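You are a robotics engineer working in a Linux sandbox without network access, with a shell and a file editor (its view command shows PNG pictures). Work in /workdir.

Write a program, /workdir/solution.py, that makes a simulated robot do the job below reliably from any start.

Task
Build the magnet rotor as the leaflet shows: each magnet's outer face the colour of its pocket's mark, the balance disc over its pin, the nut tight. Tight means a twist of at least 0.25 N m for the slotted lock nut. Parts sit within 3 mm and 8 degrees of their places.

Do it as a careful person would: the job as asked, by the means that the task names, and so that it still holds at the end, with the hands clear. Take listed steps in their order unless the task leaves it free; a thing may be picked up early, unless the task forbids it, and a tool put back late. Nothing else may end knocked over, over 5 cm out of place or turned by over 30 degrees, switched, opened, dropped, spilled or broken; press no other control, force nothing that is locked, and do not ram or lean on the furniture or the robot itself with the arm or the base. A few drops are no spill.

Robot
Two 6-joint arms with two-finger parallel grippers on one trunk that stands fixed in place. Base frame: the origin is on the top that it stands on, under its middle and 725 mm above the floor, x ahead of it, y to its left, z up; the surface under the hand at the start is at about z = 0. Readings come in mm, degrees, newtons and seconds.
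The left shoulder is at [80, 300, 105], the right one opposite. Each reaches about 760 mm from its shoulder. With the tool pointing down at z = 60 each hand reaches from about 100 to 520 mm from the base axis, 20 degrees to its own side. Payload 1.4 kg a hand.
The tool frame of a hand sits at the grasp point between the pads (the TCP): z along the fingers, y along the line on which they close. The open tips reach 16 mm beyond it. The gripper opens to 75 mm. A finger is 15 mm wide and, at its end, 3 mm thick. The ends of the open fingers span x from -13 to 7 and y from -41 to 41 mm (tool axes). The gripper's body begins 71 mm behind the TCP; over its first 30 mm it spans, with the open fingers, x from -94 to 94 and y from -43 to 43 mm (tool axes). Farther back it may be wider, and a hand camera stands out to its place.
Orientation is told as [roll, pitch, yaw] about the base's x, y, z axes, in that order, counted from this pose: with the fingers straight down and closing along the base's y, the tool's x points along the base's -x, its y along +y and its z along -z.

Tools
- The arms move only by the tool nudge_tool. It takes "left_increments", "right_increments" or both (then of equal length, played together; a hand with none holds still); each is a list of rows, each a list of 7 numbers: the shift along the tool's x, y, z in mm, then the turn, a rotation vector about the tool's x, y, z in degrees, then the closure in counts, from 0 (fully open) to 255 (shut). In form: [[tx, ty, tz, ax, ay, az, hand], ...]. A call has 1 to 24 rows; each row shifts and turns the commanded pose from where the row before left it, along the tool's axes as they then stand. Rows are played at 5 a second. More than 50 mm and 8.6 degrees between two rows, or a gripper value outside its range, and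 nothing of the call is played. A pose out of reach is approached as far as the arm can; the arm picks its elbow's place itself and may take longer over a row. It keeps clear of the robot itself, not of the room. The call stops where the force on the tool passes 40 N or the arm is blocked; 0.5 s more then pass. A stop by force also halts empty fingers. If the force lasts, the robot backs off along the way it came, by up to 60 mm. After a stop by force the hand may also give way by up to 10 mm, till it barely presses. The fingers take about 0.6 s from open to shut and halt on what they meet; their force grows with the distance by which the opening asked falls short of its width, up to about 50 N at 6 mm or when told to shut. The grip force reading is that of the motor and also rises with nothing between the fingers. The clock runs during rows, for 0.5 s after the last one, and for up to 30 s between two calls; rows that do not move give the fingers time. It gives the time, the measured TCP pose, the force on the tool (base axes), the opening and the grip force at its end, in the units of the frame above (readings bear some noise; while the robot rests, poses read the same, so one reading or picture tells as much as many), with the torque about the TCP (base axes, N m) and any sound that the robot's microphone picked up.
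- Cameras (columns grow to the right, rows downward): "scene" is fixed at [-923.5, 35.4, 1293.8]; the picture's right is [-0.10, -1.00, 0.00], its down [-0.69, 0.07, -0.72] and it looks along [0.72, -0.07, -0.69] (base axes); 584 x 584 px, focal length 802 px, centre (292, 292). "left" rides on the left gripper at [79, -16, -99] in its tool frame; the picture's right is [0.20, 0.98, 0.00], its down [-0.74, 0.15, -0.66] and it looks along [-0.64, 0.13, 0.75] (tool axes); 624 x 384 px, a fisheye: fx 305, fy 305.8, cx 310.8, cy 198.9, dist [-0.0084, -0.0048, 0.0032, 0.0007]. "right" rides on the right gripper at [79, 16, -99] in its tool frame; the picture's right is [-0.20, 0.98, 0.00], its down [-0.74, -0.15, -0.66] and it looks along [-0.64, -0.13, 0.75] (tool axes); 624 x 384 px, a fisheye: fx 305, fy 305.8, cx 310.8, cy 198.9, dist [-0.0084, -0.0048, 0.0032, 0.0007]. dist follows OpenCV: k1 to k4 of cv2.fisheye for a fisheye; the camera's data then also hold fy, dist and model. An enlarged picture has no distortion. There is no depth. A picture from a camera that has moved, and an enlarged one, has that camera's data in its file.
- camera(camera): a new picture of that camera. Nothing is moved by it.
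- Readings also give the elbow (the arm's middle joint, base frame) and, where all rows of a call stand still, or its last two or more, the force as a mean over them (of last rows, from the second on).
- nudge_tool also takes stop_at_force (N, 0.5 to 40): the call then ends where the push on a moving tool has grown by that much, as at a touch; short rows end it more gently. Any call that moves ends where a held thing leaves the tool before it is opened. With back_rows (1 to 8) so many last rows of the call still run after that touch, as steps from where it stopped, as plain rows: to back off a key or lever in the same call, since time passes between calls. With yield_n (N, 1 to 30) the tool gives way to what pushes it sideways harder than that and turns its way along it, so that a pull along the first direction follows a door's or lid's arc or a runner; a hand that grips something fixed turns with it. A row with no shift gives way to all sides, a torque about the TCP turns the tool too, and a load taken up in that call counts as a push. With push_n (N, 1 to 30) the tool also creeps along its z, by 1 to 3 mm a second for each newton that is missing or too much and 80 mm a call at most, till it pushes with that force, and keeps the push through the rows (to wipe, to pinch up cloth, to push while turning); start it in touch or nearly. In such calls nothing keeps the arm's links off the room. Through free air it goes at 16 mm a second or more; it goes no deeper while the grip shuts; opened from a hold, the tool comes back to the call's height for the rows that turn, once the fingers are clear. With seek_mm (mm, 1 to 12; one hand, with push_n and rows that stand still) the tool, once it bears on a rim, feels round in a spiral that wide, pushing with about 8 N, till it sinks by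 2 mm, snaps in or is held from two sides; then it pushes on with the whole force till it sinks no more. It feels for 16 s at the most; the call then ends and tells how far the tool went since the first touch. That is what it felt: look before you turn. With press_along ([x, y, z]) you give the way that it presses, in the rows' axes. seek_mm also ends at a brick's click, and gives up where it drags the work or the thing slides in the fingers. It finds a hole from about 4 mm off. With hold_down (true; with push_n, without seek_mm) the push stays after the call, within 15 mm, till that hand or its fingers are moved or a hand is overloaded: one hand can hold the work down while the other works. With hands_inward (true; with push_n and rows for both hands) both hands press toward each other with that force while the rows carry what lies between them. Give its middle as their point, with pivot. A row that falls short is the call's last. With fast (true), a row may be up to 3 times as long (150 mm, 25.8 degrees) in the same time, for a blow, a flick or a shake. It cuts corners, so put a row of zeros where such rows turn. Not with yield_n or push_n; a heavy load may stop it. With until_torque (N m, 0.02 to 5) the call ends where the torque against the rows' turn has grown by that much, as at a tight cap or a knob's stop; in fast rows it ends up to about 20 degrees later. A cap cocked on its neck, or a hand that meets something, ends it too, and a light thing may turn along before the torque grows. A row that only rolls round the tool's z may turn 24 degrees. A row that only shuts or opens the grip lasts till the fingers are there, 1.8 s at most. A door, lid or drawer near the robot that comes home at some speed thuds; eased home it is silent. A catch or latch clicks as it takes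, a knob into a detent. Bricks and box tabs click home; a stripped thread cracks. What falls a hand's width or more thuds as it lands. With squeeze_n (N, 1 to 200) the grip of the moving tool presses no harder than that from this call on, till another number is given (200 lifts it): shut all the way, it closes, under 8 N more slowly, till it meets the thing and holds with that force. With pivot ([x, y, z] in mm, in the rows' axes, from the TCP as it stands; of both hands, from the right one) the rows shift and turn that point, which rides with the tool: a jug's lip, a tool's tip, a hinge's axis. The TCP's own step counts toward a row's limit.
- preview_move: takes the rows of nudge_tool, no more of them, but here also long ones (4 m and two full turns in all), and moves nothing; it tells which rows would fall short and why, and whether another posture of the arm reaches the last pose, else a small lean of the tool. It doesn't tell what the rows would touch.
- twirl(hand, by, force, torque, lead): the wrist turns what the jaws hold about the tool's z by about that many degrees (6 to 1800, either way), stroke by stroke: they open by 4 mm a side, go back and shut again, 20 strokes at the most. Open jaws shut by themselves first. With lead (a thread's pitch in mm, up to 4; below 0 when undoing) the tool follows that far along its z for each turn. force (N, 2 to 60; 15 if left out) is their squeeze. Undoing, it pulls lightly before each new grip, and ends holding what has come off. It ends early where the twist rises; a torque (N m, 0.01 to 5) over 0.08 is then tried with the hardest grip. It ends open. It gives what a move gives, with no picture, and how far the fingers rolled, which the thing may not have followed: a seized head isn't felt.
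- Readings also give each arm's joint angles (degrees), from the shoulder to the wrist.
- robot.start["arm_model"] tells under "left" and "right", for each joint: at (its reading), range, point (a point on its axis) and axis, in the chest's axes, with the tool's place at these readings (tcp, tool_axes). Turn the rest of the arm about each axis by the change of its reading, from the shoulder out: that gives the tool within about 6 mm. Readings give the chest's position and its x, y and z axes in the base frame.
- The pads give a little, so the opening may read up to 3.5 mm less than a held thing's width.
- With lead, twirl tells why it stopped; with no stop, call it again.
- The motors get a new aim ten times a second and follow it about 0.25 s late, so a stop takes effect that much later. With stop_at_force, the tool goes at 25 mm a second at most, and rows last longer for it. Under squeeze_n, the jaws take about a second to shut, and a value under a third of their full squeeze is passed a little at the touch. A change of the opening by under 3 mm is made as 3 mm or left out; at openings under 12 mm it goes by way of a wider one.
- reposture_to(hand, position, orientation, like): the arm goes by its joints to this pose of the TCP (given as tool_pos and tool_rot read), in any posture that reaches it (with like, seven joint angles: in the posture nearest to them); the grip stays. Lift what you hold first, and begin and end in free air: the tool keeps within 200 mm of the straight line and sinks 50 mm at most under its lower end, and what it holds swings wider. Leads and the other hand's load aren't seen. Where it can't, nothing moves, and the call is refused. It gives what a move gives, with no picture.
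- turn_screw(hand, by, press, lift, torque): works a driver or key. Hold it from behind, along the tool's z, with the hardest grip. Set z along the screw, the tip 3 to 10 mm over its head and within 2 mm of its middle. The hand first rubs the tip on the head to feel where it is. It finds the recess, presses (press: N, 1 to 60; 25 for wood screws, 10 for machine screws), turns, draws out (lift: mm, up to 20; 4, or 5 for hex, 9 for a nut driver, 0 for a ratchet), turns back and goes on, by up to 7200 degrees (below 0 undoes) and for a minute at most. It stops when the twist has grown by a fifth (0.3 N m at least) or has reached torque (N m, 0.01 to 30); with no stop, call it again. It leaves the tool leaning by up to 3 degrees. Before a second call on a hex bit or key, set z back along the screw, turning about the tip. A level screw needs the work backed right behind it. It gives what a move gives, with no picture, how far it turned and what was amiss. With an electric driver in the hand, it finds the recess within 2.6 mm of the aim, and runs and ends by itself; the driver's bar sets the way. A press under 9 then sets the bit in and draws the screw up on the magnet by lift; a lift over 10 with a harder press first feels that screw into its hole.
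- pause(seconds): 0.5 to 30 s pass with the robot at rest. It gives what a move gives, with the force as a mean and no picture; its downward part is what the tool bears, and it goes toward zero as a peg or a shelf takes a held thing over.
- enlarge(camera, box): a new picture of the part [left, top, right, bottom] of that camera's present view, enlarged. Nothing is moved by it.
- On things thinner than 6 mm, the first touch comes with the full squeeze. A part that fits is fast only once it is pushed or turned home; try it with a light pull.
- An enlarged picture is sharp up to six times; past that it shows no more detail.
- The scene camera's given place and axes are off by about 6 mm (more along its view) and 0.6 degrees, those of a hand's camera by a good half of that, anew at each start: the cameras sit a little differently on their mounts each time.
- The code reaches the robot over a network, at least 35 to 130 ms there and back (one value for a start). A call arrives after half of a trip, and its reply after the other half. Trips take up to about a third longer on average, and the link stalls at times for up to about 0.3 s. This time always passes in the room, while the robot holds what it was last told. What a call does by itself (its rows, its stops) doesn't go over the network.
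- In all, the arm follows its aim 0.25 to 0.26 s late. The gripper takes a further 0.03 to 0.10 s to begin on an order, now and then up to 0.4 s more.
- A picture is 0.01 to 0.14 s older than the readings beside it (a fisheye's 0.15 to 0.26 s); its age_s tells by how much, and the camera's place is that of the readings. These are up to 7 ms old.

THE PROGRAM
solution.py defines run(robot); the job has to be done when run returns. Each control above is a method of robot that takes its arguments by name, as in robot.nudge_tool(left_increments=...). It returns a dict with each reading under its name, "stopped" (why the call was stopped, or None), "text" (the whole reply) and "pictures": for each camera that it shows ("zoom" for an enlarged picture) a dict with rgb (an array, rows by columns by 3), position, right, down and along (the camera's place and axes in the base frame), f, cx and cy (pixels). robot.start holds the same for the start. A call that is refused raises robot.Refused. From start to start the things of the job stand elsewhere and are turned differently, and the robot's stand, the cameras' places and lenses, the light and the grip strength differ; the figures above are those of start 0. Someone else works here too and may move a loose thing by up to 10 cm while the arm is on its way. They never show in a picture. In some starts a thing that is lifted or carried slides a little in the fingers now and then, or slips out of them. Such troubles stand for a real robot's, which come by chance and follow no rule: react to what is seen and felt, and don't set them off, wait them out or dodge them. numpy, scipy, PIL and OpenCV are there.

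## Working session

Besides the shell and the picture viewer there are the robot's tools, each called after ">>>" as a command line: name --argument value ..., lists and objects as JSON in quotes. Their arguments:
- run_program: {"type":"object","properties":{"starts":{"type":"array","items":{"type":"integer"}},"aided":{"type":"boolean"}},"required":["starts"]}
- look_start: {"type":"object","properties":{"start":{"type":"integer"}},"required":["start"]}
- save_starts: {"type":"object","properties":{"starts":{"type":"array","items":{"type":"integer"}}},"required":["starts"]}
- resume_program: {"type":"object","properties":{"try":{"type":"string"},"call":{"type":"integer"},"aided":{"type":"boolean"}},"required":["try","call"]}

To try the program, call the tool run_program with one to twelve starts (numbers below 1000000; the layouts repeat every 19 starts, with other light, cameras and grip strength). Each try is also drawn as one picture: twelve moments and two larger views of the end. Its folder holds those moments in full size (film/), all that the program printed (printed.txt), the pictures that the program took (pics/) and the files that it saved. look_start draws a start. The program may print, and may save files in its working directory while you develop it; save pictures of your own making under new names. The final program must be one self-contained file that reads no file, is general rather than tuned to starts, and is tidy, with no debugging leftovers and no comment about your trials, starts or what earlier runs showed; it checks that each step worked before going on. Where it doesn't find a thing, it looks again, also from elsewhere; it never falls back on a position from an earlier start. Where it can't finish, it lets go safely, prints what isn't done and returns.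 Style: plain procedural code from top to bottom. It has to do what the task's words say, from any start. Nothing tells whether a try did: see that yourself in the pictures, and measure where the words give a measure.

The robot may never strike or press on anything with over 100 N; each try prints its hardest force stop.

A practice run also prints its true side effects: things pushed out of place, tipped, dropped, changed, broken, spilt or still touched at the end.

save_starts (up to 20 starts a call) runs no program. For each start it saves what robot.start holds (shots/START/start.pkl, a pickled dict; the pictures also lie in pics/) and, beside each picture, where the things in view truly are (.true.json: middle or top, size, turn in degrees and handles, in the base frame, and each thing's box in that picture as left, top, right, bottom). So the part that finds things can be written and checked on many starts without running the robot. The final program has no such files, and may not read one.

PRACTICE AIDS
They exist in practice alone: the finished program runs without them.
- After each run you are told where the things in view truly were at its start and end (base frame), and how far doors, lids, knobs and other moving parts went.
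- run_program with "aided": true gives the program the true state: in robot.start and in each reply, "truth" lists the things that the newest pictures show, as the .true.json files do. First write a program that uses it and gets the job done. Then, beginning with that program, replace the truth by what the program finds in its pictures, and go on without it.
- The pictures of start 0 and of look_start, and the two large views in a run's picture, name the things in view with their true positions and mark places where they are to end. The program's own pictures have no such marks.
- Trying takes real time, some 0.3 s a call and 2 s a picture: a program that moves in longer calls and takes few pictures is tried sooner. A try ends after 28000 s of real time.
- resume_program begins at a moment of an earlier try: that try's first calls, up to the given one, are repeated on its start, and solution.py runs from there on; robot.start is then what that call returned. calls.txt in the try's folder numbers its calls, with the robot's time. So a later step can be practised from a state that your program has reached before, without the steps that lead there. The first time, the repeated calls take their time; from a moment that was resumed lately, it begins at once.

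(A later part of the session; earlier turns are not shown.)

```bash
cd /workdir && cat parts/p3_models.py parts/p4_vision.py
```

```text
# ---------------------------------------------------------------- the parts' shapes
# An edge model has a row for each sample: its point, the edge's direction, the way to its
# inner side, the normal of the face that shows it, and how the colour changes inwards.

RED, BLUE, DARK, BRIGHT, ANY = np.array([[0, 1, 0, 0], [0, 0, 1, 0], [-1, 0, 0, 0], [1, 0, 0, 0], [0, 0, 0, 0]], float)
UP = np.array([0.0, 0.0, 1.0])


def line(a, b, inward, facing, colour, spacing=2.5):
    a, b = np.array(a, float), np.array(b, float)
    count = int(norm(b - a) / spacing + 0.5)
    points = a + np.outer((np.arange(count) + 0.5) / max(count, 1), b - a)
    return np.hstack([points, np.tile(np.r_[(b - a) / norm(b - a), inward, facing, colour], (count, 1))])


def panel(corners, colour):
    """The edges of a flat face whose corners run anticlockwise."""
    corners = np.array(corners, float)
    facing = np.cross(corners[1] - corners[0], corners[2] - corners[1])
    facing /= norm(facing)
    return np.vstack([line(a, b, np.cross(facing, b - a) / norm(b - a), facing, colour)
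                      for a, b in zip(corners, np.roll(corners, -1, 0))])


def circle(radius, z, count, colour=ANY, foot=False):
    """A level circle: the rim of a top face, or the foot of a round wall."""
    out, up = ring(1, 0, count), np.tile(UP, (count, 1))
    sides = [up, out] if foot else [-out, up]
    return np.hstack([ring(radius, z, count), np.cross(up, out), *sides, np.tile(colour, (count, 1))])


def outline(eye, corners, colour=ANY, spacing=2.5):
    """The silhouette of a convex body as seen from the eye."""
    middle = corners.mean(0)
    axes = np.linalg.svd([middle - eye])[2]
    seen = (corners - eye) @ axes.T
    rim = corners[ConvexHull(seen[:, 1:] / seen[:, :1]).vertices]
    lines = []
    for a, b in zip(rim, np.roll(rim, -1, 0)):
        inward = np.cross(eye - a, b - a)
        inward *= np.sign(inward @ (middle - a)) / norm(inward)
        lines.append(line(a, b, inward, (eye - a) / norm(eye - a), colour, spacing))
    return np.vstack(lines)


def placed(edges, T):
    directions = edges[:, 3:12].reshape(-1, 3, 3) @ T[:3, :3].T
    return np.hstack([carry(T, edges[:, :3]), directions.reshape(-1, 9), edges[:, 12:]])


def box(size, bevel=0.0, foot=(0, 0, 0)):
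    signs = np.array(list(itertools.product((-1, 1), repeat=3)))
    corners = np.vstack([signs * (np.array(size) / 2 - bevel * (1 - axis)) for axis in np.eye(3)])
    return np.unique(corners, axis=0) + foot + size[2] / 2 * UP


def drum(radius, bottom, top, count=24):
    return np.vstack([ring(radius, bottom, count), ring(radius, top, count)])


def in_sight(points, eye, bodies, margin):
    """Which points none of these convex bodies, grown by the margin, hides from the eye."""
    clear = np.ones(points.shape[:-1], bool)
    for body in bodies:
        planes = np.unique(ConvexHull(body).equations.round(5), axis=0)
        start = planes[:, :3] @ eye + planes[:, 3] - margin
        rate = (points - eye) @ planes[:, :3].T + 1e-9
        enter = np.where(rate < 0, -start / rate, 0).max(-1)
        clear &= enter >= np.where(rate > 0, -start / rate, 1).min(-1).clip(max=1)
    return clear


def unhidden(edges, eye, bodies, margin):
    return edges[in_sight(edges[:, :3], eye, bodies, margin)]


def finger_edges(width):
    lines = []
    for side in (-1, 1):
        for a, b, inward in (((6, 0, 15.7), (-3.5, 0, 15.7), (0, 0, -1)),
                             ((-6.62, 0, 13), (-19.68, 0, -2), (1, 0, 0)),
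                             ((6.7, 1.4, 16), (6.7, 3, 16), (0, 0, -1)),
                             ((7, 3.08, 13), (7, 6.81, -8), (0, -side, 0))):
            a, b = ((x, side * (width / 2 + out), z) for x, out, z in (a, b))
            lines.append(line(a, b, inward, (0.6, 0, -0.8), DARK, 0.7 if a[2] == 16 else 2.0))
    return np.vstack(lines)


def finger_bodies(width):
    levels = [[(7, 3, 16), (-5, 3, 16), (7, 7, -10), (-27, 6, -10)],
              [(7, 7, -10), (-27, 6, -10), (7, 34, -62), (-72, 30, -62)]]
    return [np.array([(x, side * (width / 2 + t), z) for x, out, z in level for t in (0, out)])
            for level in levels for side in (-1, 1)]


def core_edges(eye):
    parts = [circle(55, -0.6, 60), circle(8.1, SHAFT_TOP, 20)]
    for index in range(8):
        colour = BLUE if index % 2 else RED
        top = panel([(49.56, -8.18, 0), (54.11, -8.18, 0), (54.11, 8.18, 0), (49.56, 8.18, 0)], colour)
        side = panel([(55.3, -7.35, -17.1), (55.3, 7.35, -17.1), (55.3, 7.35, -1.3), (55.3, -7.35, -1.3)], colour)
        parts.append(placed(np.vstack([top, side]), flat((0, 0, 0), 45 * index)))
    return unhidden(np.vstack(parts), eye, [drum(11, 0, SHAFT_TOP - 2, 10)], 0)


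def magnet_edges(eye):
    """The silhouette, and the seam where the red half meets the blue one."""
    edges = outline(eye, box(MAGNET, 0.6), spacing=1.5)
    edges[:, 12:] = np.where(edges[:, :1] > 0, RED, BLUE)
    seams = [line((0, 13 * s, 1), (0, 13 * s, 44), (1, 0, 0), (0, s, 0), (RED - BLUE) / 2, 1.5) for s in (-1, 1)]
    seams += [line((0, -12, z), (0, 12, z), (1, 0, 0), s * UP, (RED - BLUE) / 2, 1.5) for s, z in ((-1, 0), (1, 45))]
    return np.vstack([edges] + seams)


def magnet_skin():
    """Points all over a magnet, counted from its middle, and their normals, as long as the area round each."""
    rows = []
    for axis, side in itertools.product(np.eye(3), (-1, 1)):
        counts = np.where(axis, 1, (2, 6, 10))
        ticks = [((np.arange(count) + 0.5) / count - 0.5) * size for count, size in zip(counts, MAGNET)]
        normal = side * axis * np.prod(MAGNET / counts) / MAGNET
        rows += [np.r_[point + side * axis * MAGNET / 2, normal] for point in itertools.product(*ticks)]
    return np.hsplit(np.array(rows), 2)


def holder_edges(eye, slots=()):
    """The white block and the magnets that stand in these slots."""
    corners = np.array([(54.7, -59.7, 0), (54.7, 59.7, 0), (-54.7, 59.7, 0), (-54.7, -59.7, 0)])
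    parts = [panel(corners + HOLDER_TOP * UP, BRIGHT)[::2]]
    parts += [line(a, b, UP, (a + b) / norm(a + b), ANY, 8) for a, b in zip(corners, np.roll(corners, -1, 0))]
    magnets = [box(MAGNET - 16 * UP, 0.6, slot + 16 * UP) for slot in slots]
    edges = np.vstack(parts + [outline(eye, magnet, ANY, 3) for magnet in magnets])
    return unhidden(edges[(edges[:, 2] < 20) | (edges[:, 2] > 21.5)], eye, magnets, -0.3)


def disc_edges(eye):
    edges = np.vstack([circle(50, PLATE_TOP - 0.2, 80), circle(50, 0.2, 80, foot=True), circle(20.7, HUB_TOP, 36),
                       circle(21, PLATE_TOP, 36, foot=True), circle(12.5, HUB_TOP, 30)])
    return unhidden(edges, eye, [drum(21, PLATE_TOP, HUB_TOP, 16)], -0.5)


def nut_edges(eye):
    return np.vstack([outline(eye, drum(19, 0.2, NUT_HEIGHT - 0.2, 48), ANY, 2),
                      circle(18.8, NUT_HEIGHT, 40), circle(12.7, NUT_HEIGHT, 40)])


def pocket(index, height=0.0):
    """A magnet over a pocket, in the core's frame, with the colour of the mark outwards; even pockets are red."""
    return flat((0, 0, 0), 45 * index) @ flat((POCKET_RADIUS, 0, height), 180 * (index % 2))


def kind_of(name, edges, hull, blocks, level, period, tilt_error):
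    """Blocks are x, y, half sizes, corner radius and top; the period is that of its outline's turn."""
    middle = (hull.max(0) + hull.min(0)) / 2
    return Record(name=name, edges=edges, hull=hull, blocks=blocks, level=level, period=period,
                  tilt_error=tilt_error, middle=middle, radius=norm(hull - middle, axis=1).max())


SLOTS = np.array([[x, y, SLOT_FLOOR] for x in (-24, 24) for y in (-32, 32)])
CORE = kind_of("rotor core", core_edges, np.vstack([drum(55, -18, 0), ring(10, SHAFT_TOP, 6)]),
               [(0, 0, 0, 0, 55, 0), (0, 0, 0, 0, 12, 35), (0, 0, 0, 0, 10, SHAFT_TOP), (0, 0, 0, 0, 92, -82)],
               CORE_TOP, 90, 0.2)
HOLDER = kind_of("magnet holder", holder_edges, box((110, 120, HOLDER_TOP)), [(0, 0, 55, 60, 0, HOLDER_TOP)], 0.0, 180, 0.4)
BAR = kind_of("magnet", magnet_edges, box(MAGNET), [(0, 0, 4, 13, 0, 45)], 0.0, 360, 2.0)
DISC = kind_of("balance disc", disc_edges, np.vstack([drum(50, 0, PLATE_TOP, 16), ring(21, HUB_TOP, 12)]),
               [(0, 0, 0, 0, 50, PLATE_TOP), (0, 0, 0, 0, 21, HUB_TOP)], 0.0, 0, 0.5)
NUT = kind_of("lock nut", nut_edges, drum(19, 0, NUT_HEIGHT, 12), [(0, 0, 0, 0, 19, NUT_HEIGHT)], 0.0, 0, 2.0)
LEAFLET = kind_of("leaflet", None, np.array([(x, y, z) for x in (-210, 210) for y, z in ((-96, 0), (57, 265), (96, 0))]),
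                  [(0, 9.5 * step + 10, 215, 116 - 9.5 * step, 10, 33 * step + 38) for step in range(8)], 0.0, 360, 0.5)


# ---------------------------------------------------------------- seeing

def view_of(picture, pose, bodies=(), warmth=0.0):
    """A picture as brightness, redness, blueness and greenness, with its camera and what is in the way."""
    rgb = np.float32(picture["rgb"] * np.exp([-warmth / 2, 0, warmth / 2]))
    red, green, blue = np.moveaxis(cv2.GaussianBlur(rgb, (0, 0), 1.0), -1, 0)
    features = np.dstack([red + green + blue + 30, 4 * (red - green), 4 * (blue - red), 4 * (2 * green - red - blue)])
    return Record(rgb=rgb, features=features, pose=pose, bodies=list(bodies),
                  f=np.array([picture["f"], picture.get("fy", picture["f"])]),
                  centre=np.array([picture["cx"], picture["cy"]]) - 0.5, dist=picture.get("dist"))


def pixels(lens, local):
    """Where points in the camera's axes lie in its picture."""
    if lens.dist is None:
        return lens.centre + lens.f * local[..., :2] / np.maximum(local[..., 2:], 1)
    off_axis = norm(local[..., :2], axis=-1, keepdims=True) + 1e-9
    angle = np.arctan2(off_axis, local[..., 2:])
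    return lens.centre + lens.f * local[..., :2] / off_axis * angle * np.polyval([*lens.dist[::-1], 1], angle**2)


def project(view, points):
    return pixels(view, (points - view.pose[:3, 3]) @ view.pose[:3, :3])


def inside(view, uv):
    return ((uv > 3) & (uv < np.array(view.features.shape[1::-1]) - 4)).all(-1)


def sample(image, uv):
    grid = np.float32(uv).reshape(-1, uv.shape[-2], 2)
    values = cv2.remap(image, grid[..., 0], grid[..., 1], cv2.INTER_LINEAR, borderMode=cv2.BORDER_REPLICATE)
    return values.reshape(uv.shape[:-1] + image.shape[2:])


def scale_at(view, point):
    """Pixels to a millimetre."""
    return view.f[0] / max((point - view.pose[:3, 3]) @ view.pose[:3, 2], 30)


def hand_view(arm, picture):
    T = tool(arm)
    bodies = [carry(T, body) for body in finger_bodies(arm.width)]
    if arm.load is not None:
        bodies.append(carry(T @ arm.hold, arm.load.kind.hull))
    return view_of(picture, T @ arm.mount, bodies, arm.warmth)


def close_up(cell, arm, points, margin=0.0):
    """An enlarged picture of these points and what lies round them; None if they are out of sight."""
    points = np.vstack([points + margin * step for step in ring(1, 0, 8)])
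    uv = pixels(arm.lens, carry(inv(tool(arm) @ arm.mount), points))
    if inside(arm.lens, uv).mean() < 0.3:
        return None
    size = np.array(arm.lens.features.shape[1::-1])
    low, high = (uv.min(0) - 4).clip(0, size - 24), (uv.max(0) + 4).clip(24, size)
    reply = cell.robot.enlarge(camera=arm.name, box=[int(value) for value in (*low, *high)])
    return hand_view(arm, reply["pictures"]["zoom"])


def behind(view, bodies):
    """The same view with these bodies in the way."""
    return Record(**{**vars(view), "bodies": list(bodies)})


def core_bodies(cell):
    bodies = [drum(55.5, -62, -1, 16), drum(11, 0, SHAFT_TOP, 8)]
    return [carry(cell.core.pose, body) for body in bodies] if cell.core in cell.things else []


def screens(cell, thing):
    """The bodies that may hide a thing; a holder's top is taken a little low, for what lies on it."""
    if thing.kind is CORE:
        return [carry(rider.pose, rider.kind.hull) for rider in riders(cell, thing)]
    others = [other for other in all_of(cell, BAR) + all_of(cell, HOLDER) if thing not in (other, other.holder)]
    return core_bodies(cell) + [carry(raised(other.pose, -2 * (other.kind is HOLDER)), other.kind.hull) for other in others]


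def visible_edges(view, model, T):
    eye = view.pose[:3, 3]
    edges = unhidden(placed(model(carry(inv(T), eye)), T), eye, view.bodies, 0.8)
    sight = eye - edges[:, :3]
    facing = (sight * edges[:, 9:12]).sum(1) > 0.2 * norm(sight, axis=1)
    return placed(edges[facing & inside(view, project(view, edges[:, :3]))], inv(T))


def edge_normals(view, edges):
    """Each edge's place in the picture, and the way across it to its inner side."""
    uv = project(view, edges[:, :3])
    along, inward = (project(view, edges[:, :3] + 0.1 * edges[:, k:k + 3]) - uv for k in (3, 6))
    across = along[:, ::-1] * [-1, 1] / (norm(along, axis=1, keepdims=True) + 1e-9)
    return uv, across * np.sign((inward * across).sum(1, keepdims=True))


def contrast(change, colours, brightness):
    return np.where(colours.any(-1), (change * colours).sum(-1), norm(change, axis=-1)) / (4 * brightness)


def best_match(view, model, poses, shifts, spacing):
    """Of all these poses, each moved by each shift, the one whose edges show the most contrast."""
    reach = max(1.0, 0.6 * spacing * scale_at(view, poses[0][:3, 3]))
    features = cv2.GaussianBlur(view.features, (0, 0), 0.6 * reach)
    best, most = poses[0], -np.inf
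    for T in poses:
        edges = placed(visible_edges(view, model, T), T)
        edges = edges[::1 + len(edges) // 120]
        if len(edges) < 15:
            continue
        across = reach * edge_normals(view, edges)[1]
        uv = project(view, edges[:, :3] + shifts[:, None])
        inner, outer = sample(features, uv + across), sample(features, uv - across)
        steps = contrast(inner - outer, edges[:, 12:], (inner + outer)[..., 0] / 2)
        score = (steps.clip(-0.1, 0.1) * inside(view, uv)).mean(1)
        if score.max() > most:
            best, most = shifted(T, shifts[score.argmax()]), score.max()
    return best


def grid(spacing, *spans):
    axes = [spacing * np.arange(-int(span / spacing), int(span / spacing) + 1) for span in spans]
    return np.stack(np.meshgrid(*axes, indexing="ij"), -1).reshape(-1, len(spans))


def find_edges(view, edges, reach):
    """For each edge the nearest strong step within so many pixels: its place, normal and whether there is one."""
    uv, across = edge_normals(view, edges)
    reach = max(3, int(reach))
    offsets = np.arange(-reach - 1, reach + 2)
    profile = sample(view.features, uv[:, None] + across[:, None] * offsets[:, None])
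    steps = contrast(profile[:, 2:] - profile[:, :-2], edges[:, None, 12:], profile[..., 0].mean(1, keepdims=True))
    rows = np.arange(len(edges))
    peak = (np.minimum(steps, 0.064 + 0.2 * steps) * (1 - 0.5 * (offsets[1:-1] / reach)**2)).argmax(1)
    for _ in range(2):
        peak = peak.clip(1, 2 * reach - 1)
        peak += np.argmax([steps[rows, peak + k] for k in (-1, 0, 1)], axis=0) - 1
    found = (peak > 0) & (peak < 2 * reach)
< truncated lines 310-333 >
... * reach, 0.3 * reach, 0.3 * reach):
            miss = misses(T)
            slope = np.column_stack([(miss - misses(T @ nudge)) / 0.01 for nudge in nudges])
            weighted = slope.T * found / (1 + (miss / width)**2)**2 / (2 * width)**2
            T = T @ step_pose(np.linalg.solve(weighted @ slope + np.diag(prior),
                                              weighted @ miss - prior * step_between(guess, T)))
    return T, np.mean(found & (abs(misses(T)) < max(0.5, 1 / scale)))


def colours_at(view, points):
    """1 where the picture is red, -1 where it is blue, else 0."""
    values = sample(view.features, project(view, points))
    red, blue = (values[..., channel] / (4 * values[..., 0]) for channel in (1, 2))
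    return 1.0 * ((red > 0.09) & (red > -0.7 * blue)) - 1.0 * (blue > 0.09)


def painted(view, T, lowest=1.0):
    """How well a magnet at T bears out the colours: 1 fully, -1 if they are swapped; None if it is hidden."""
    spots = [line((2 * x, -9, 45), (2 * x, 9, 45), UP, UP, ANY) for x in (-1, 1)]
    for x, y in itertools.product((-1, 1), repeat=2):
        spots.append(line((2 * x, 13 * y, lowest), (2 * x, 13 * y, 44.5), UP, (0, y, 0), ANY, 6))
        spots.append(line((4 * x, 6 * y, lowest), (4 * x, 6 * y, 44.5), UP, (x, 0, 0), ANY, 4))
    spots = visible_edges(view, lambda eye: np.vstack(spots), T)
    if len(spots) < 6:
        return None
    return np.mean(colours_at(view, carry(T, spots[:, :3])) * np.sign(spots[:, 0]))


def strange_colours(cell, view, points):
    """The picture's colours at these points, and where they tell whether an unknown magnet is there.

    They don't where a point is hidden, or in line with a known magnet, a mark or the leaflet.
    """
    eye, uv = view.pose[:3, 3], project(view, points)
    coloured = [carry(thing.pose, thing.kind.hull) for thing in all_of(cell, BAR) + all_of(cell, LEAFLET)]
    coloured += [carry(cell.core.pose @ flat((0, 0, 0), 45 * index), box((6, 16, 17), 0, (52.5, 0, -17))) for index in range(8)]
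    coloured += [carry(cell.core.pose @ pocket(index, -2), box((8, 26, 2))) for index in cell.filled]
    telling = inside(view, uv) & in_sight(points, eye, view.bodies + screens(cell, new_thing(BAR)), 1)
    return colours_at(view, points), telling & in_sight(eye + 4 * (points - eye), eye, coloured, 3)


def fit_colours(cell, space, clues):
    """The magnet that best explains the colours that a block of points shows from several sides.

    It is found by trial and error from many starts. Returns its pose, and for each side
    the area that bears it out and the area that speaks against it.
    """
    points, normals = magnet_skin()
    corner, spacing, shape = space[0, 0, 0], norm(space[1, 0, 0] - space[0, 0, 0]), np.array(space.shape[:3])

    def areas(poses):
        R, middles = poses[:, :3, :3], poses[:, :3, 3]
        places = (points @ R.transpose(0, 2, 1) + middles[:, None] - corner) / spacing
        places = np.ravel_multi_index(np.moveaxis(places.round().astype(int), -1, 0), shape, mode="clip")
        sides = []
        for eye, colours, telling in clues:
            sight = np.einsum("nij,ni->nj", R, eye - middles) / norm(eye - middles, axis=1, keepdims=True)
            shown, colour = (sight @ normals.T).clip(0) * telling.take(places), colours.take(places)
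            sides.append([(shown * (colour * points[:, 0] > 0)).sum(1), (shown * (colour == 0)).sum(1)])
        return np.array(sides).T

    votes = sum(telling * np.where(colours, 1, -1) for _, colours, telling in clues)
    poses = frame(cell.chance.choice(space[votes >= min(2, votes.max())], 1500), Rotation.random(1500, cell.chance).as_matrix())
    for count, scatter in zip(np.geomspace(800, 12, 16), np.geomspace(1, 0.06, 16)):
        steps = cell.chance.normal(0, scatter, (len(poses), 10, 6)) * np.repeat([4, 14], 3) * (np.arange(10) > 0)[:, None]
        trials = poses.repeat(10, 0) @ step_pose(steps.reshape(-1, 6))
        scores = (areas(trials).sum(2) @ [1, -0.6]).reshape(-1, 10)
        kept = np.argsort(-scores.max(1))[:int(count)]
        poses = trials[10 * kept + scores[kept].argmax(1)]
    return poses[0] @ frame(-BAR.middle), *areas(poses[:1])[0]


def pin_detail(view, T):
    """How much fine detail shows where a pin on T's x axis would stand out from the plain top; None if hidden."""
    points = np.vstack([ring(radius, z, 8) for radius in (1.2, 2.5) for z in np.arange(1, PIN_TOP + 1, 1.5)])
    points, eye = points + [PIN_RADIUS, 0, 0], carry(inv(T), view.pose[:3, 3])
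    backdrop = points + (points - eye) * points[:, 2:] / (eye[2] - points[:, 2:])
    uv = project(view, carry(T, points))
    clear = (norm(backdrop, axis=1) < 36) & in_sight(backdrop, eye, [drum(13.5, 0, SHAFT_TOP + 1, 12)], 0)
    clear &= inside(view, uv) & in_sight(carry(T, points), view.pose[:3, 3], view.bodies, 2)
    if clear.sum() < 20:
        return None
    fine, coarse = (cv2.GaussianBlur(np.log(view.features[..., 0]), (0, 0), blur * scale_at(view, T[:3, 3]))
                    for blur in (0.2, 1.2))
    return sample(abs(fine - coarse), uv[clear]).mean()


def hole_turn(view, T):
    """By how much the small hole of a disc at T lies turned from its x axis; None if it doesn't show."""
    angles = np.arange(0, 360, 0.5)
    spots = np.vstack([ring(1.8, PLATE_TOP, 12), ring(4.4, PLATE_TOP, 12)]) + [PIN_RADIUS, 0, 0]
    points = carry(T, spots @ turn(2, -angles))
    uv = project(view, points)
    bodies = view.bodies + [carry(T, drum(21, PLATE_TOP, HUB_TOP))]
    seen = inside(view, uv) & in_sight(points, view.pose[:3, 3], bodies, 0.3)
    values = sample(view.features, uv)
    steps = contrast(values[:, :12] - values[:, 12:], ANY, values[:, 12:, 0])
    score = np.percentile(steps * seen[:, :12] * seen[:, 12:], 30, axis=1)
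    near = abs(wrap(angles - angles[score.argmax()])) < 8
    say('hole', score.max(), score[~near].max(), angles[score.argmax()])
    if score.max() < max(0.04, 2 * score[~near].max()):
        return None
    weights = (score - score.max() / 2).clip(0) * near
    return heading(weights @ ring(1, 0, len(angles)))


# ---------------------------------------------------------------- measuring

def calibrate_camera(cell, arm):
    """Find where the camera truly sits from the outline of the open fingers, and its cast from their grey."""
    T = tool(arm)
    edges = finger_edges(arm.width)
    view = close_up(cell, arm, carry(T, edges[:, :3]), 8)
    view.bodies = []
    shifts = grid(1.0, 10, 10, 7) * [1, 1, 2] @ view.pose[:3, :3].T
    guess = best_match(view, lambda eye: edges, [T], shifts, 1.5)
    seen, quality = fit_edges(view, lambda eye: edges, guess, (9, 9, 9, 0.01, 0.01, 0.01), (2, 1.2, 0.8))
    if quality > 0.7:
        arm.mount = inv(seen) @ T @ arm.mount
        spots = [(x, side * arm.width / 2, z) for x in (-4, 0, 4) for z in (-4, 0, 4, 8) for side in (-1, 1)]
        red, _, blue = sample(view.rgb, project(view, carry(seen, spots))).mean(0)
        arm.warmth += np.log(red / blue)
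    return quality > 0.7


def levelled(T, height):
    return flat([*T[:2, 3], height], heading(T[:3, 0]))


def calibrate_arms(cell):
    """Fit the joints' errors to all that has been seen: things stand level, and the core stays put."""
    side, q, seen, level, tilt_error, core = (np.array([getattr(sighting, name) for sighting in cell.sightings])
                                              for name in ("side", "q", "seen", "level", "tilt_error", "core"))
    error = 0.3 + norm(seen[:, :3, 3], axis=1) / 250

    def placings(errors):
        poses = [true_pose(arm, q, own) for arm, own in zip(cell.arms, errors.reshape(2, 9))]
        return np.where(side[:, None, None], poses[1], poses[0]) @ seen

    def misses(errors):
        T = placings(errors)
        parts = [errors / np.tile([2.0] * 6 + [0.7] * 3, 2), (T[:, 2, 3] - level) / error,
                 np.degrees(T[:, 0, 2]) / tilt_error, np.degrees(T[:, 1, 2]) / tilt_error]
        if core.any():
            middle = np.average(T[core], axis=0, weights=error[core]**-2)
            parts += [((T[core, :2, 3] - middle[:2, 3]) / error[core, None]).ravel(),
                      np.degrees(T[core, :3, 0] @ middle[:3, 1]) / 0.5]
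        return np.concatenate(parts)

    errors = least_squares(misses, np.concatenate([arm.errors for arm in cell.arms]), loss="soft_l1", f_scale=2).x
    cell.arms[0].errors, cell.arms[1].errors = errors.reshape(2, 9)
    for sighting, T in zip(cell.sightings, placings(errors)):
        if sighting.thing.sighting is sighting:
            sighting.thing.pose = levelled(T, sighting.level)
    for thing in cell.things:
        if thing.holder is not None:
            thing.pose = thing.holder.pose @ thing.slot


def new_thing(kind, pose=None, holder=None):
    """A thing that rides on a holder or on the core has its slot there; a handled one may lie anyhow."""
    return Record(kind=kind, pose=pose, holder=holder, slot=None, handled=kind is BAR, sighting=None, view=None,
                  hole_shows=False)


def note(cell, arm, thing, T):
    """Take in that a thing's view shows it standing at T. Returns that pose by the improved calibration."""
    if thing.handled:
        thing.pose = T
        return T
    kind, seen = thing.kind, inv(tool(arm)) @ T
    thing.sighting = Record(thing=thing, side=cell.arms.index(arm), q=joints(arm, arm.reading), seen=seen,
                            level=kind.level, tilt_error=kind.tilt_error, core=kind is CORE)
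    cell.sightings.append(thing.sighting)
    calibrate_arms(cell)
    change = tool(arm) @ seen @ inv(T)
    thing.view.pose, thing.view.bodies = change @ thing.view.pose, [carry(change, body) for body in thing.view.bodies]
    return change @ T


def all_of(cell, kind):
    return [thing for thing in cell.things if thing.kind is kind]


def riders(cell, holder):
    return [thing for thing in cell.things if thing.holder is holder]


def model_of(cell, thing):
    if thing.kind is not HOLDER:
        return thing.kind.edges
    return lambda eye: holder_edges(eye, [magnet.slot[:3, 3] for magnet in riders(cell, thing)])


def locate(view, thing, model, guesses, span):
    """Fit a thing within a span of one of these poses. Returns its pose and the quality of the fit.

    An arm that is not yet calibrated misjudges the distance, so nearer and farther are tried as well.
    """
    spacing, tilt = max(2.0, span / 12), 8 if thing.handled else 4
    shifts = np.pad(grid(spacing, span, span), ((0, 0), (0, 1)))
    spread = (20, 20, 15, tilt, tilt, 10 if thing.kind.period else 0.01)
    ray, fits = guesses[0][:3, 3] - view.pose[:3, 3], []
    for farther in (0,) if thing.handled else (0, -0.04, 0.04, -0.08, 0.08, -0.12, 0.12):
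        guess = best_match(view, model, [shifted(T, farther * ray) for T in guesses], shifts, spacing)
        fits.append(fit_edges(view, model, guess, spread, (2 * spacing, 3, 2, 1.2, 0.8)))
        if not 0.2 < fits[-1][1] < 0.8:
            break
    return max(fits, key=lambda fit: fit[1])


def measure(cell, arm, thing, span=14.0):
    """The pose of a thing as seen from where the arm is; None if it isn't there."""
    kind = thing.kind
    points = carry(thing.pose, kind.hull)
    if arm.load is not None:
        points = np.vstack([points, carry(tool(arm) @ arm.hold, arm.load.kind.hull)])
    view = close_up(cell, arm, points, span)
    if view is None:
        return None
    if arm.load is not None:
        measure_load(cell, arm, view)
    thing.view = behind(view, view.bodies + screens(cell, thing))
    guesses = [spun(thing.pose, kind.middle, yaw) for yaw in ((-6, -3, 0, 3, 6) if kind.period else [0])]
    T, quality = locate(thing.view, thing, model_of(cell, thing), guesses, span)
    return note(cell, arm, thing, T) if quality > 0.55 else None


def measure_on_shaft(cell, thing, core):
    """Find the disc or the nut on the shaft in the core's latest view. Tells whether it is there."""
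    view, model = cell.core.view, thing.kind.edges
    view = behind(view, view.bodies[:4] + core_bodies(cell))
    yaw = heading((inv(core) @ thing.pose)[:3, 0])
    heights = np.arange(0 if thing.kind is DISC else HUB_TOP, 42, 1.0)
    guess = best_match(view, model, [core @ flat((0, 0, 0), yaw)], np.outer(heights, core[:3, 2]), 1.5)
    T, quality = fit_edges(view, model, guess, (0.7, 0.7, 4, 2, 2, 0.01))
    slot = inv(core) @ T
    say('on shaft', thing.kind.name, quality, step_between(np.eye(4), slot), _true(thing.kind.name))
    if quality < 0.5 or norm(slot[:2, 3]) > 3:
        return False
    angle = hole_turn(view, T) if thing.kind is DISC else None
    thing.holder, thing.slot = cell.core, flat(slot[2, 3] * UP, yaw + (angle or 0))
    thing.hole_shows = angle is not None
    thing.pose = cell.core.pose @ thing.slot
    return True


def viewpoints(cell, arm, thing, nearest=115):
    """Joint readings for looking at a thing, each as unlike those before it as can be."""
    middle = carry(thing.pose, thing.kind.middle)
    for distance in nearest + np.array([0, 55, 125, 205]):
        poses = np.array([frame(middle, leaning(yaw, lean)) @ frame((0, 0, -distance))
                          for yaw in range(0, 360, 20) for lean in (0, 12, 24, 36, 48)])
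        q = joints_for(arm, poses[comfort(cell, arm, poses, OPEN) > 15])
        q = q[clearance(cell, arm, q + arm.errors[:6], OPEN) > 25] if len(q) else q
        if len(q) > 3:
            break
    q = q[(abs(q[:, 4]) < 35) & (abs(q[:, 5]) < 95)]
    chosen = [q[norm(q[:, 4:] * [3, 1], axis=1).argmin()]] if len(q) else []
    while 0 < len(chosen) < min(6, len(q)):
        chosen.append(q[np.min([norm((q - old) * [1, 1, 1, 2, 2, 1], axis=1) for old in chosen], axis=0).argmax()])
    return chosen


def measure_load(cell, arm, view):
    """Refresh how the load sits in the fingers, and note that it has been seen there.

    The soft pads let it tilt a little, and it may have slid along the tool's x and z or turned about its y.
    """
    T, hold = tool(arm), arm.gripped

    def model(eye):
        return placed(arm.load.kind.edges(carry(inv(hold), eye)), hold)

    bare = behind(view, view.bodies[:4] + core_bodies(cell))
    seen, quality = fit_edges(bare, model, T, (0.7, 0.4, 0.5, 1.2, 0.8, 0.6))
    step = step_between(T, seen)
    if quality < 0.65 or norm(step[:3]) > 1.5 or abs(step[4]) > 1.5:
        pad = frame((0, 0, 10))
        poses = [T @ pad @ frame(R=turn(1, pitch)) @ inv(pad) for pitch in range(-24, 25, 3)]
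        shifts = (grid(1.0, 10, 0, 10) + [0, 0, 4]) @ T[:3, :3].T
        slid, better = fit_edges(bare, model, T, (3, 0.4, 3, 1.2, 5, 0.6), start=best_match(bare, model, poses, shifts, 1.5))
        say('slid?', quality, step, better, step_between(T, slid))
        if better > max(0.6, quality):
            seen, quality = slid, better
            arm.gripped = inv(T) @ seen @ hold
    if quality > 0.55:
        arm.hold, arm.load_seen = inv(T) @ seen @ hold, True
        view.bodies[4] = carry(T @ arm.hold, arm.load.kind.hull)
```

```bash
cd /workdir && sed -n 134,168p parts/p4_vision.py; cat parts/p5_search.py
```

```text
    peak = (np.minimum(steps, 0.064 + 0.2 * steps) * (1 - 0.5 * (offsets[1:-1] / reach)**2)).argmax(1)
    for _ in range(2):
        peak = peak.clip(1, 2 * reach - 1)
        peak += np.argmax([steps[rows, peak + k] for k in (-1, 0, 1)], axis=0) - 1
    found = (peak > 0) & (peak < 2 * reach)
    peak = peak.clip(1, 2 * reach - 1)
    before, top, after = (steps[rows, peak + k] for k in (-1, 0, 1))
    offset = peak - reach + np.clip(0.5 * (before - after) / np.minimum(before - 2 * top + after, -1e-9), -1, 1)
    return uv + across * offset[:, None], across, found & (top > 0.02)


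def fit_edges(view, model, guess, spread, reaches=(3, 2, 1.2, 0.8), start=None):
    """The pose that lays a model on the picture's edges, and the share of its edges that are borne out.

    The spread tells how far each of the six parts of a step may well lead from the guess.
    """
    T = guess if start is None else start
    scale, prior = scale_at(view, guess[:3, 3]), np.array(spread, float)**-2
    nudges = [step_pose(0.01 * unit) for unit in np.eye(6)]
    for reach in reaches:
        edges = visible_edges(view, model, T)
        if len(edges) < 20:
            return guess, 0.0
        seen, across, found = find_edges(view, placed(edges, T), reach * scale)

        def misses(pose):
            return ((seen - project(view, carry(pose, edges[:, :3]))) * across).sum(1) / scale

        for width in (0.5 * reach, 0.5 * reach, 0.3 * reach, 0.3 * reach):
            miss = misses(T)
            slope = np.column_stack([(miss - misses(T @ nudge)) / 0.01 for nudge in nudges])
            weighted = slope.T * found / (1 + (miss / width)**2)**2 / (2 * width)**2
            T = T @ step_pose(np.linalg.solve(weighted @ slope + np.diag(prior),
                                              weighted @ miss - prior * step_between(guess, T)))
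    return T, np.mean(found & (abs(misses(T)) < max(0.5, 1 / scale)))


# ---------------------------------------------------------------- searching

CELL = 4.0
BENCH = np.pad(grid(CELL, 420, 640) + [360, 0], ((0, 0), (0, 1))).reshape(211, 321, 3)
LYING = [turn(1, 90), turn(1, -90), turn(0, 90), turn(0, -90)]


def bench_charts(view, height):
    """Two maps of a level plane, 1 for yes, -1 for no and 0 where unseen: unlike the bench; red or blue."""
    points = BENCH + height * UP
    uv = project(view, points)
    seen = inside(view, uv) & in_sight(points, view.pose[:3, 3], view.bodies, 2)
    red, green, blue = np.moveaxis(np.log(sample(cv2.blur(view.rgb, (2, 2)), uv) + 5), -1, 0)
    tint = np.dstack([(red - blue) / 2, green - (red + blue) / 2, green])
    greenish = seen & (tint[..., 1] > 0.09)
    if greenish.sum() < 500:
        return 0.0 * seen, 0.0 * seen
    warmer, greener, lighter = np.moveaxis(tint - np.median(tint[greenish], axis=0), -1, 0)
    unlike = np.maximum(np.hypot(warmer, greener) / 0.04 - 2.5, (-lighter - 0.65) / 0.15).clip(-1, 1)
    gaudy = np.float32(seen & (abs(warmer) > 0.17) & (greener < -0.2))
    gaudy = cv2.dilate(gaudy, cv2.getStructuringElement(cv2.MORPH_ELLIPSE, (7, 7)))
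    return seen * unlike, 2 * cv2.GaussianBlur(gaudy, (0, 0), 1) - 1


def likeness(chart, within, around):
    """For each place on a map, how far it says yes at the points within and no at the points around."""
    kernel = np.zeros((151, 151), np.float32)
    for points, sign in ((within, 1), (around, -1)):
        np.add.at(kernel, tuple(np.round(points[:, :2] / CELL).astype(int).T + 75), sign / len(points) / 2)
    return cv2.filter2D(np.float32(chart), -1, kernel, borderType=cv2.BORDER_CONSTANT)


def rings(*radii):
    return np.vstack([ring(radius, 0, 80) for radius in radii])


def likely_spots(cell, view, thing):
    """The places on the bench that look most like this thing."""
    kind = thing.kind
    if thing.handled:
        view = behind(view, view.bodies + core_bodies(cell) + [
            carry(other.pose, box((18, 36, 52)) if other.kind is BAR else 1.06 * other.kind.hull)
            for other in cell.things if other.kind in (BAR, LEAFLET)])
    if kind is CORE:
        unlike, gaudy = bench_charts(view, CORE_TOP - 4)
        score = likeness(unlike, rings(25, 48), rings(70, 85)) + likeness(gaudy, rings(53), rings(20, 85)) - 1.1
    elif kind is HOLDER:
        unlike, gaudy = bench_charts(view, 25)
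        score = likeness(unlike, rings(25, 50), rings(85, 95)) + likeness(gaudy, rings(40), rings(85)) - 1.1
    elif kind is BAR:
        score = likeness(bench_charts(view, 14)[1], rings(6, 14), rings(50)) - 0.55
    elif kind is DISC:
        score = likeness(bench_charts(view, 4)[0], rings(28, 42), rings(60, 66)) - 0.72 + 0.25 * thing.handled
    else:
        score = likeness(bench_charts(view, 7)[0], rings(14), rings(32, 38)) - 0.75 + 0.25 * thing.handled
    spots = []
    while score.max() > 0 and len(spots) < 3:
        spots.append(BENCH[np.unravel_index(score.argmax(), score.shape)])
        say('spot', kind.name, spots[-1], score.max())
        score[norm(BENCH - spots[-1], axis=-1) < 60] = 0
    return spots


def resting(kind, spot, R):
    """The pose of a thing that rests in this attitude with its middle over a spot."""
    T = frame(spot, R) @ frame(-kind.middle)
    return raised(T, spot[2] - carry(T, kind.hull)[:, 2].min())


def attitudes(thing):
    """The ways in which a thing may stand or lie."""
    kind = thing.kind
    ways = [turn(2, yaw) for yaw in np.arange(0, kind.period or 1, 10 if kind is BAR else 6)]
    if kind is BAR:
        ways += [turn(2, yaw) @ R for yaw in range(0, 180, 10) for R in LYING]
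    elif thing.handled:
        ways += [turn(2, yaw) @ turn(1, tilt) for yaw in range(0, 360, 30) for tilt in (12, 24)]
    return ways


def slot_colours(view, T):
    return [painted(view, T @ flat(slot), 22) for slot in SLOTS]


def fit_holder(view, holder, T):
    """A holder's outline is nearly square, so its magnets decide how it stands. Returns its pose and the fit's quality."""
    turned = locate(view, holder, holder_edges, [T @ flat((0, 0, 0), 90)], 8)[0]
    T = max(T, turned, key=lambda T: norm([colour or 0 for colour in slot_colours(view, T)]))
    slots = [slot for slot, colour in zip(SLOTS, slot_colours(view, T)) if abs(colour or 0) > 0.3]
    if not slots:
        return T, 0.0
    return locate(view, holder, lambda eye: holder_edges(eye, slots), [spun(T, (0, 0, 0), yaw) for yaw in (-4, 0, 4)], 12)


def read_slots(cell, holder, T):
    """Note which slots of a holder, just seen at T, bear a magnet, and which way round."""
    say('slots', slot_colours(holder.view, T))
    for slot, colour in zip(SLOTS, slot_colours(holder.view, T)):
        known = [magnet for magnet in riders(cell, holder) if apart(magnet.slot, slot) < 1]
        if colour is not None and abs(colour) > 0.6:
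            magnet = known[0] if known else new_thing(BAR, holder=holder)
            magnet.slot = flat(slot, 180 * (colour < 0))
            magnet.pose = holder.pose @ magnet.slot
            cell.things += [] if known else [magnet]
        elif colour is not None and abs(colour) < 0.15 and known:
            cell.things.remove(known[0])


def read_pockets(cell, T):
    """Note which pockets of the core, just seen at T, have a magnet flush in them, the right way round.

    Returns how well each pocket bears that out; None for one that is hidden.
    """
    view = behind(cell.core.view, cell.core.view.bodies + core_bodies(cell)[1:])
    colours = [painted(view, T @ pocket(index, -MAGNET[2]), MAGNET[2]) for index in range(8)]
    say('pockets', [c if c is None else round(float(c), 2) for c in colours])
    cell.filled |= {index for index, colour in enumerate(colours) if colour is not None and colour > 0.6}
    return colours


def count_magnets(cell):
    """Keep a magnet on the missing list just as long as fewer than eight are accounted for."""
    lost = [thing for thing in cell.missing if thing.kind is BAR]
    complete = len(cell.filled) + len(all_of(cell, BAR)) >= 8
    if complete:
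        cell.missing = [thing for thing in cell.missing if thing not in lost]
    elif not cell.missing:
        cell.missing.append(new_thing(BAR, min(all_of(cell, HOLDER), key=lambda holder: len(riders(cell, holder))).pose))


def plausible(cell, thing, view, T):
    """Whether a thing may truly lie as it was fitted, and isn't one that is known already."""
    if not thing.handled:
        twin = any(apart(T, other.pose) < 105 for other in all_of(cell, thing.kind))
        return abs(T[2, 3] - thing.kind.level) < 70 and T[2, 2] > 0.98 and not twin
    lowest = carry(T, thing.kind.hull)[:, 2].min()
    if not -12 < lowest < (CORE_TOP + 25 if apart(T, cell.core.pose) < 75 else 32):
        return False
    if thing.kind is not BAR:
        return True
    in_slot = T[2, 2] > 0.9 and any(apart(T, holder.pose) < 62 for holder in all_of(cell, HOLDER))
    twin = any(norm(carry(T, BAR.middle) - carry(other.pose, BAR.middle)) < 12 for other in all_of(cell, BAR))
    return (painted(view, T) or 0) > 0.6 and not in_slot and not twin


def identify(cell, arm, thing, spot, span=0.0):
    """Look closely whether a missing thing is at this spot, and take it in if so."""
    kind = thing.kind
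    guesses = [resting(kind, spot, R) if thing.handled else frame(spot + kind.level * UP, R) for R in attitudes(thing)]
    span += 12 + kind.radius / 4
    view = close_up(cell, arm, carry(guesses[0], kind.hull), span + 15 * thing.handled + 4)
    if view is None:
        return False
    view = behind(view, view.bodies + core_bodies(cell))
    T, quality = locate(view, thing, kind.edges, guesses, span)
    if kind is HOLDER:
        T, quality = fit_holder(view, thing, T)
    say('identify', kind.name, quality, T[:3, 3], T[2, :3], _true(kind.name, T[:3, 3]))
    if quality < (0.62 if thing.handled else 0.7) or not plausible(cell, thing, view, T):
        return False
    cell.missing.remove(thing)
    cell.things.append(thing)
    thing.view = view
    read_details(cell, thing, note(cell, arm, thing, T))
    return True


def read_details(cell, thing, T):
    """Read a holder's slots, the core's pockets or the disc's hole. Returns the pose, the disc's with x to the hole."""
    if thing.kind is HOLDER:
        read_slots(cell, thing, T)
    if thing.kind is CORE:
        read_pockets(cell, T)
    spin = flat((0, 0, 0), (hole_turn(thing.view, T) or 0) if thing.kind is DISC else 0)
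    thing.pose = thing.pose @ spin
    if thing.sighting is not None:
        thing.sighting.seen = thing.sighting.seen @ spin
    return T @ spin


def look_in_fixtures(cell, arm, thing):
    """See whether a missing thing has come to sit in a slot, in a pocket or on the shaft. Tells whether it has."""
    for base in [cell.core] + (all_of(cell, HOLDER) if thing.kind is BAR else []):
        T = measure(cell, arm, base, 20) if in_view(arm, base) else None
        if T is not None and thing.kind is BAR:
            read_details(cell, base, T)
            count_magnets(cell)
        elif T is not None and measure_on_shaft(cell, thing, T):
            cell.missing.remove(thing)
            cell.things.append(thing)
        if thing not in cell.missing:
            return True
    return False


def scan(cell, arm):
    """Take a wide picture and follow up whatever in it may be one of the missing things."""
    picture = cell.robot.camera(camera=arm.name)["pictures"][arm.name]
    for thing in list(cell.missing):
        if thing not in cell.missing or thing.handled and look_in_fixtures(cell, arm, thing):
            continue
        for spot in likely_spots(cell, hand_view(arm, picture), thing):
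            taken = any(apart(spot, other.pose) < other.kind.radius * 0.8
                        for other in cell.things if other.kind is not LEAFLET)
            if (thing.handled or not taken) and identify(cell, arm, thing, spot):
                break
    return picture


def lookouts(cell, arm, swings):
    """Joint readings high above the bench with the camera looking down."""
    inward = -np.sign(arm.foot[1])
    q = np.array([[inward * swing, *PARKED[1:4], 30 * side, -108 * side] for side in (1, -1) for swing in swings[::side]])
    return q[clearance(cell, arm, q, OPEN) > 30]


def place_leaflet(cell, chart):
    """Find the leaflet, which the arms must keep clear of, by its lower edge and its two ends."""
    def patch(ys, near, far):
        return np.array([(side * x, y, 0) for y in ys for x in range(near, far, 4) for side in (-1, 1)])

    within = np.vstack([patch((-84, -70), 0, 200), patch(range(-88, -60, 2), 170, 200)])
    around = np.vstack([patch((-108, -122), 0, 200), patch(range(-104, -76, 2), 225, 255)])
    scores = np.array([likeness(chart.clip(-1, 1), within @ turn(2, yaw).T, around @ turn(2, yaw).T)
                       for yaw in range(0, 360, 3)])
    step, *place = np.unravel_index(scores.argmax(), scores.shape)
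    cell.things.append(new_thing(LEAFLET, flat(BENCH[tuple(place)], 3 * step)))
    say('leaflet', BENCH[tuple(place)], 3 * step, scores.max())


def survey(cell):
    """Look over the whole bench with both hands, and note where it is bare."""
    shots = []
    for arm in cell.arms:
        for q in lookouts(cell, arm, (0, 35, 70)):
            travel(cell, arm, q, OPEN)
            known = cell.core in cell.things
            shots.append((arm, arm.reading, scan(cell, arm)))
            if known and in_view(arm, cell.core):
                measure(cell, arm, cell.core, 45)
    chart = np.zeros(BENCH.shape[:2], np.float32)
    for arm, reading, picture in shots:
        unlike = bench_charts(hand_view(Record(**{**vars(arm), "reading": reading}), picture), 0)[0]
        chart += (unlike + unlike.clip(max=0)) / 2
    place_leaflet(cell, chart)
    cell.room = CELL * cv2.distanceTransform(np.uint8(cv2.blur(chart, (5, 5)) < -0.1), cv2.DIST_L2, 5)


def in_view(arm, thing):
    T, points = tool(arm), carry(thing.pose, thing.kind.hull)
    camera = T @ arm.mount
    framed = inside(arm.lens, pixels(arm.lens, carry(inv(camera), points)))
    return np.mean(framed & in_sight(points, camera[:3, 3], [carry(T, body) for body in finger_bodies(arm.width)], 2)) > 0.9


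def search_near(cell, thing):
    """Look for a thing round the place where it was last known to be."""
    below = thing.pose[:3, 3] * [1, 1, 0]
    by_core = thing.handled and apart(below, cell.core.pose) < 110
    target = cell.core if by_core else new_thing(thing.kind, flat(below))
    for arm in sorted(cell.arms, key=lambda arm: apart(arm.foot, below)):
        for q in viewpoints(cell, arm, target, 200)[:3]:
            travel(cell, arm, q, OPEN)
            scan(cell, arm)
            for spot in [below] * thing.handled + [cell.core.pose[:3, 3]] * int(by_core):
                if thing in cell.missing:
                    identify(cell, arm, thing, spot, 40)
            if thing not in cell.missing:
                return


def search(cell):
    """Look for the missing things: first where they were, then everywhere."""
    count_magnets(cell)
    while cell.missing:
        thing = cell.missing[0]
        if thing.pose is not None:
            search_near(cell, thing)
        for swings, arm in itertools.product(((-25, 17, 52), (0, 35, 70)), cell.arms):
            for q in lookouts(cell, arm, swings):
                if thing in cell.missing:
                    travel(cell, arm, q, OPEN)
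                    scan(cell, arm)
        if thing in cell.missing:
            raise Trouble(f"the {thing.kind.name} is not to be found")
        count_magnets(cell)
```

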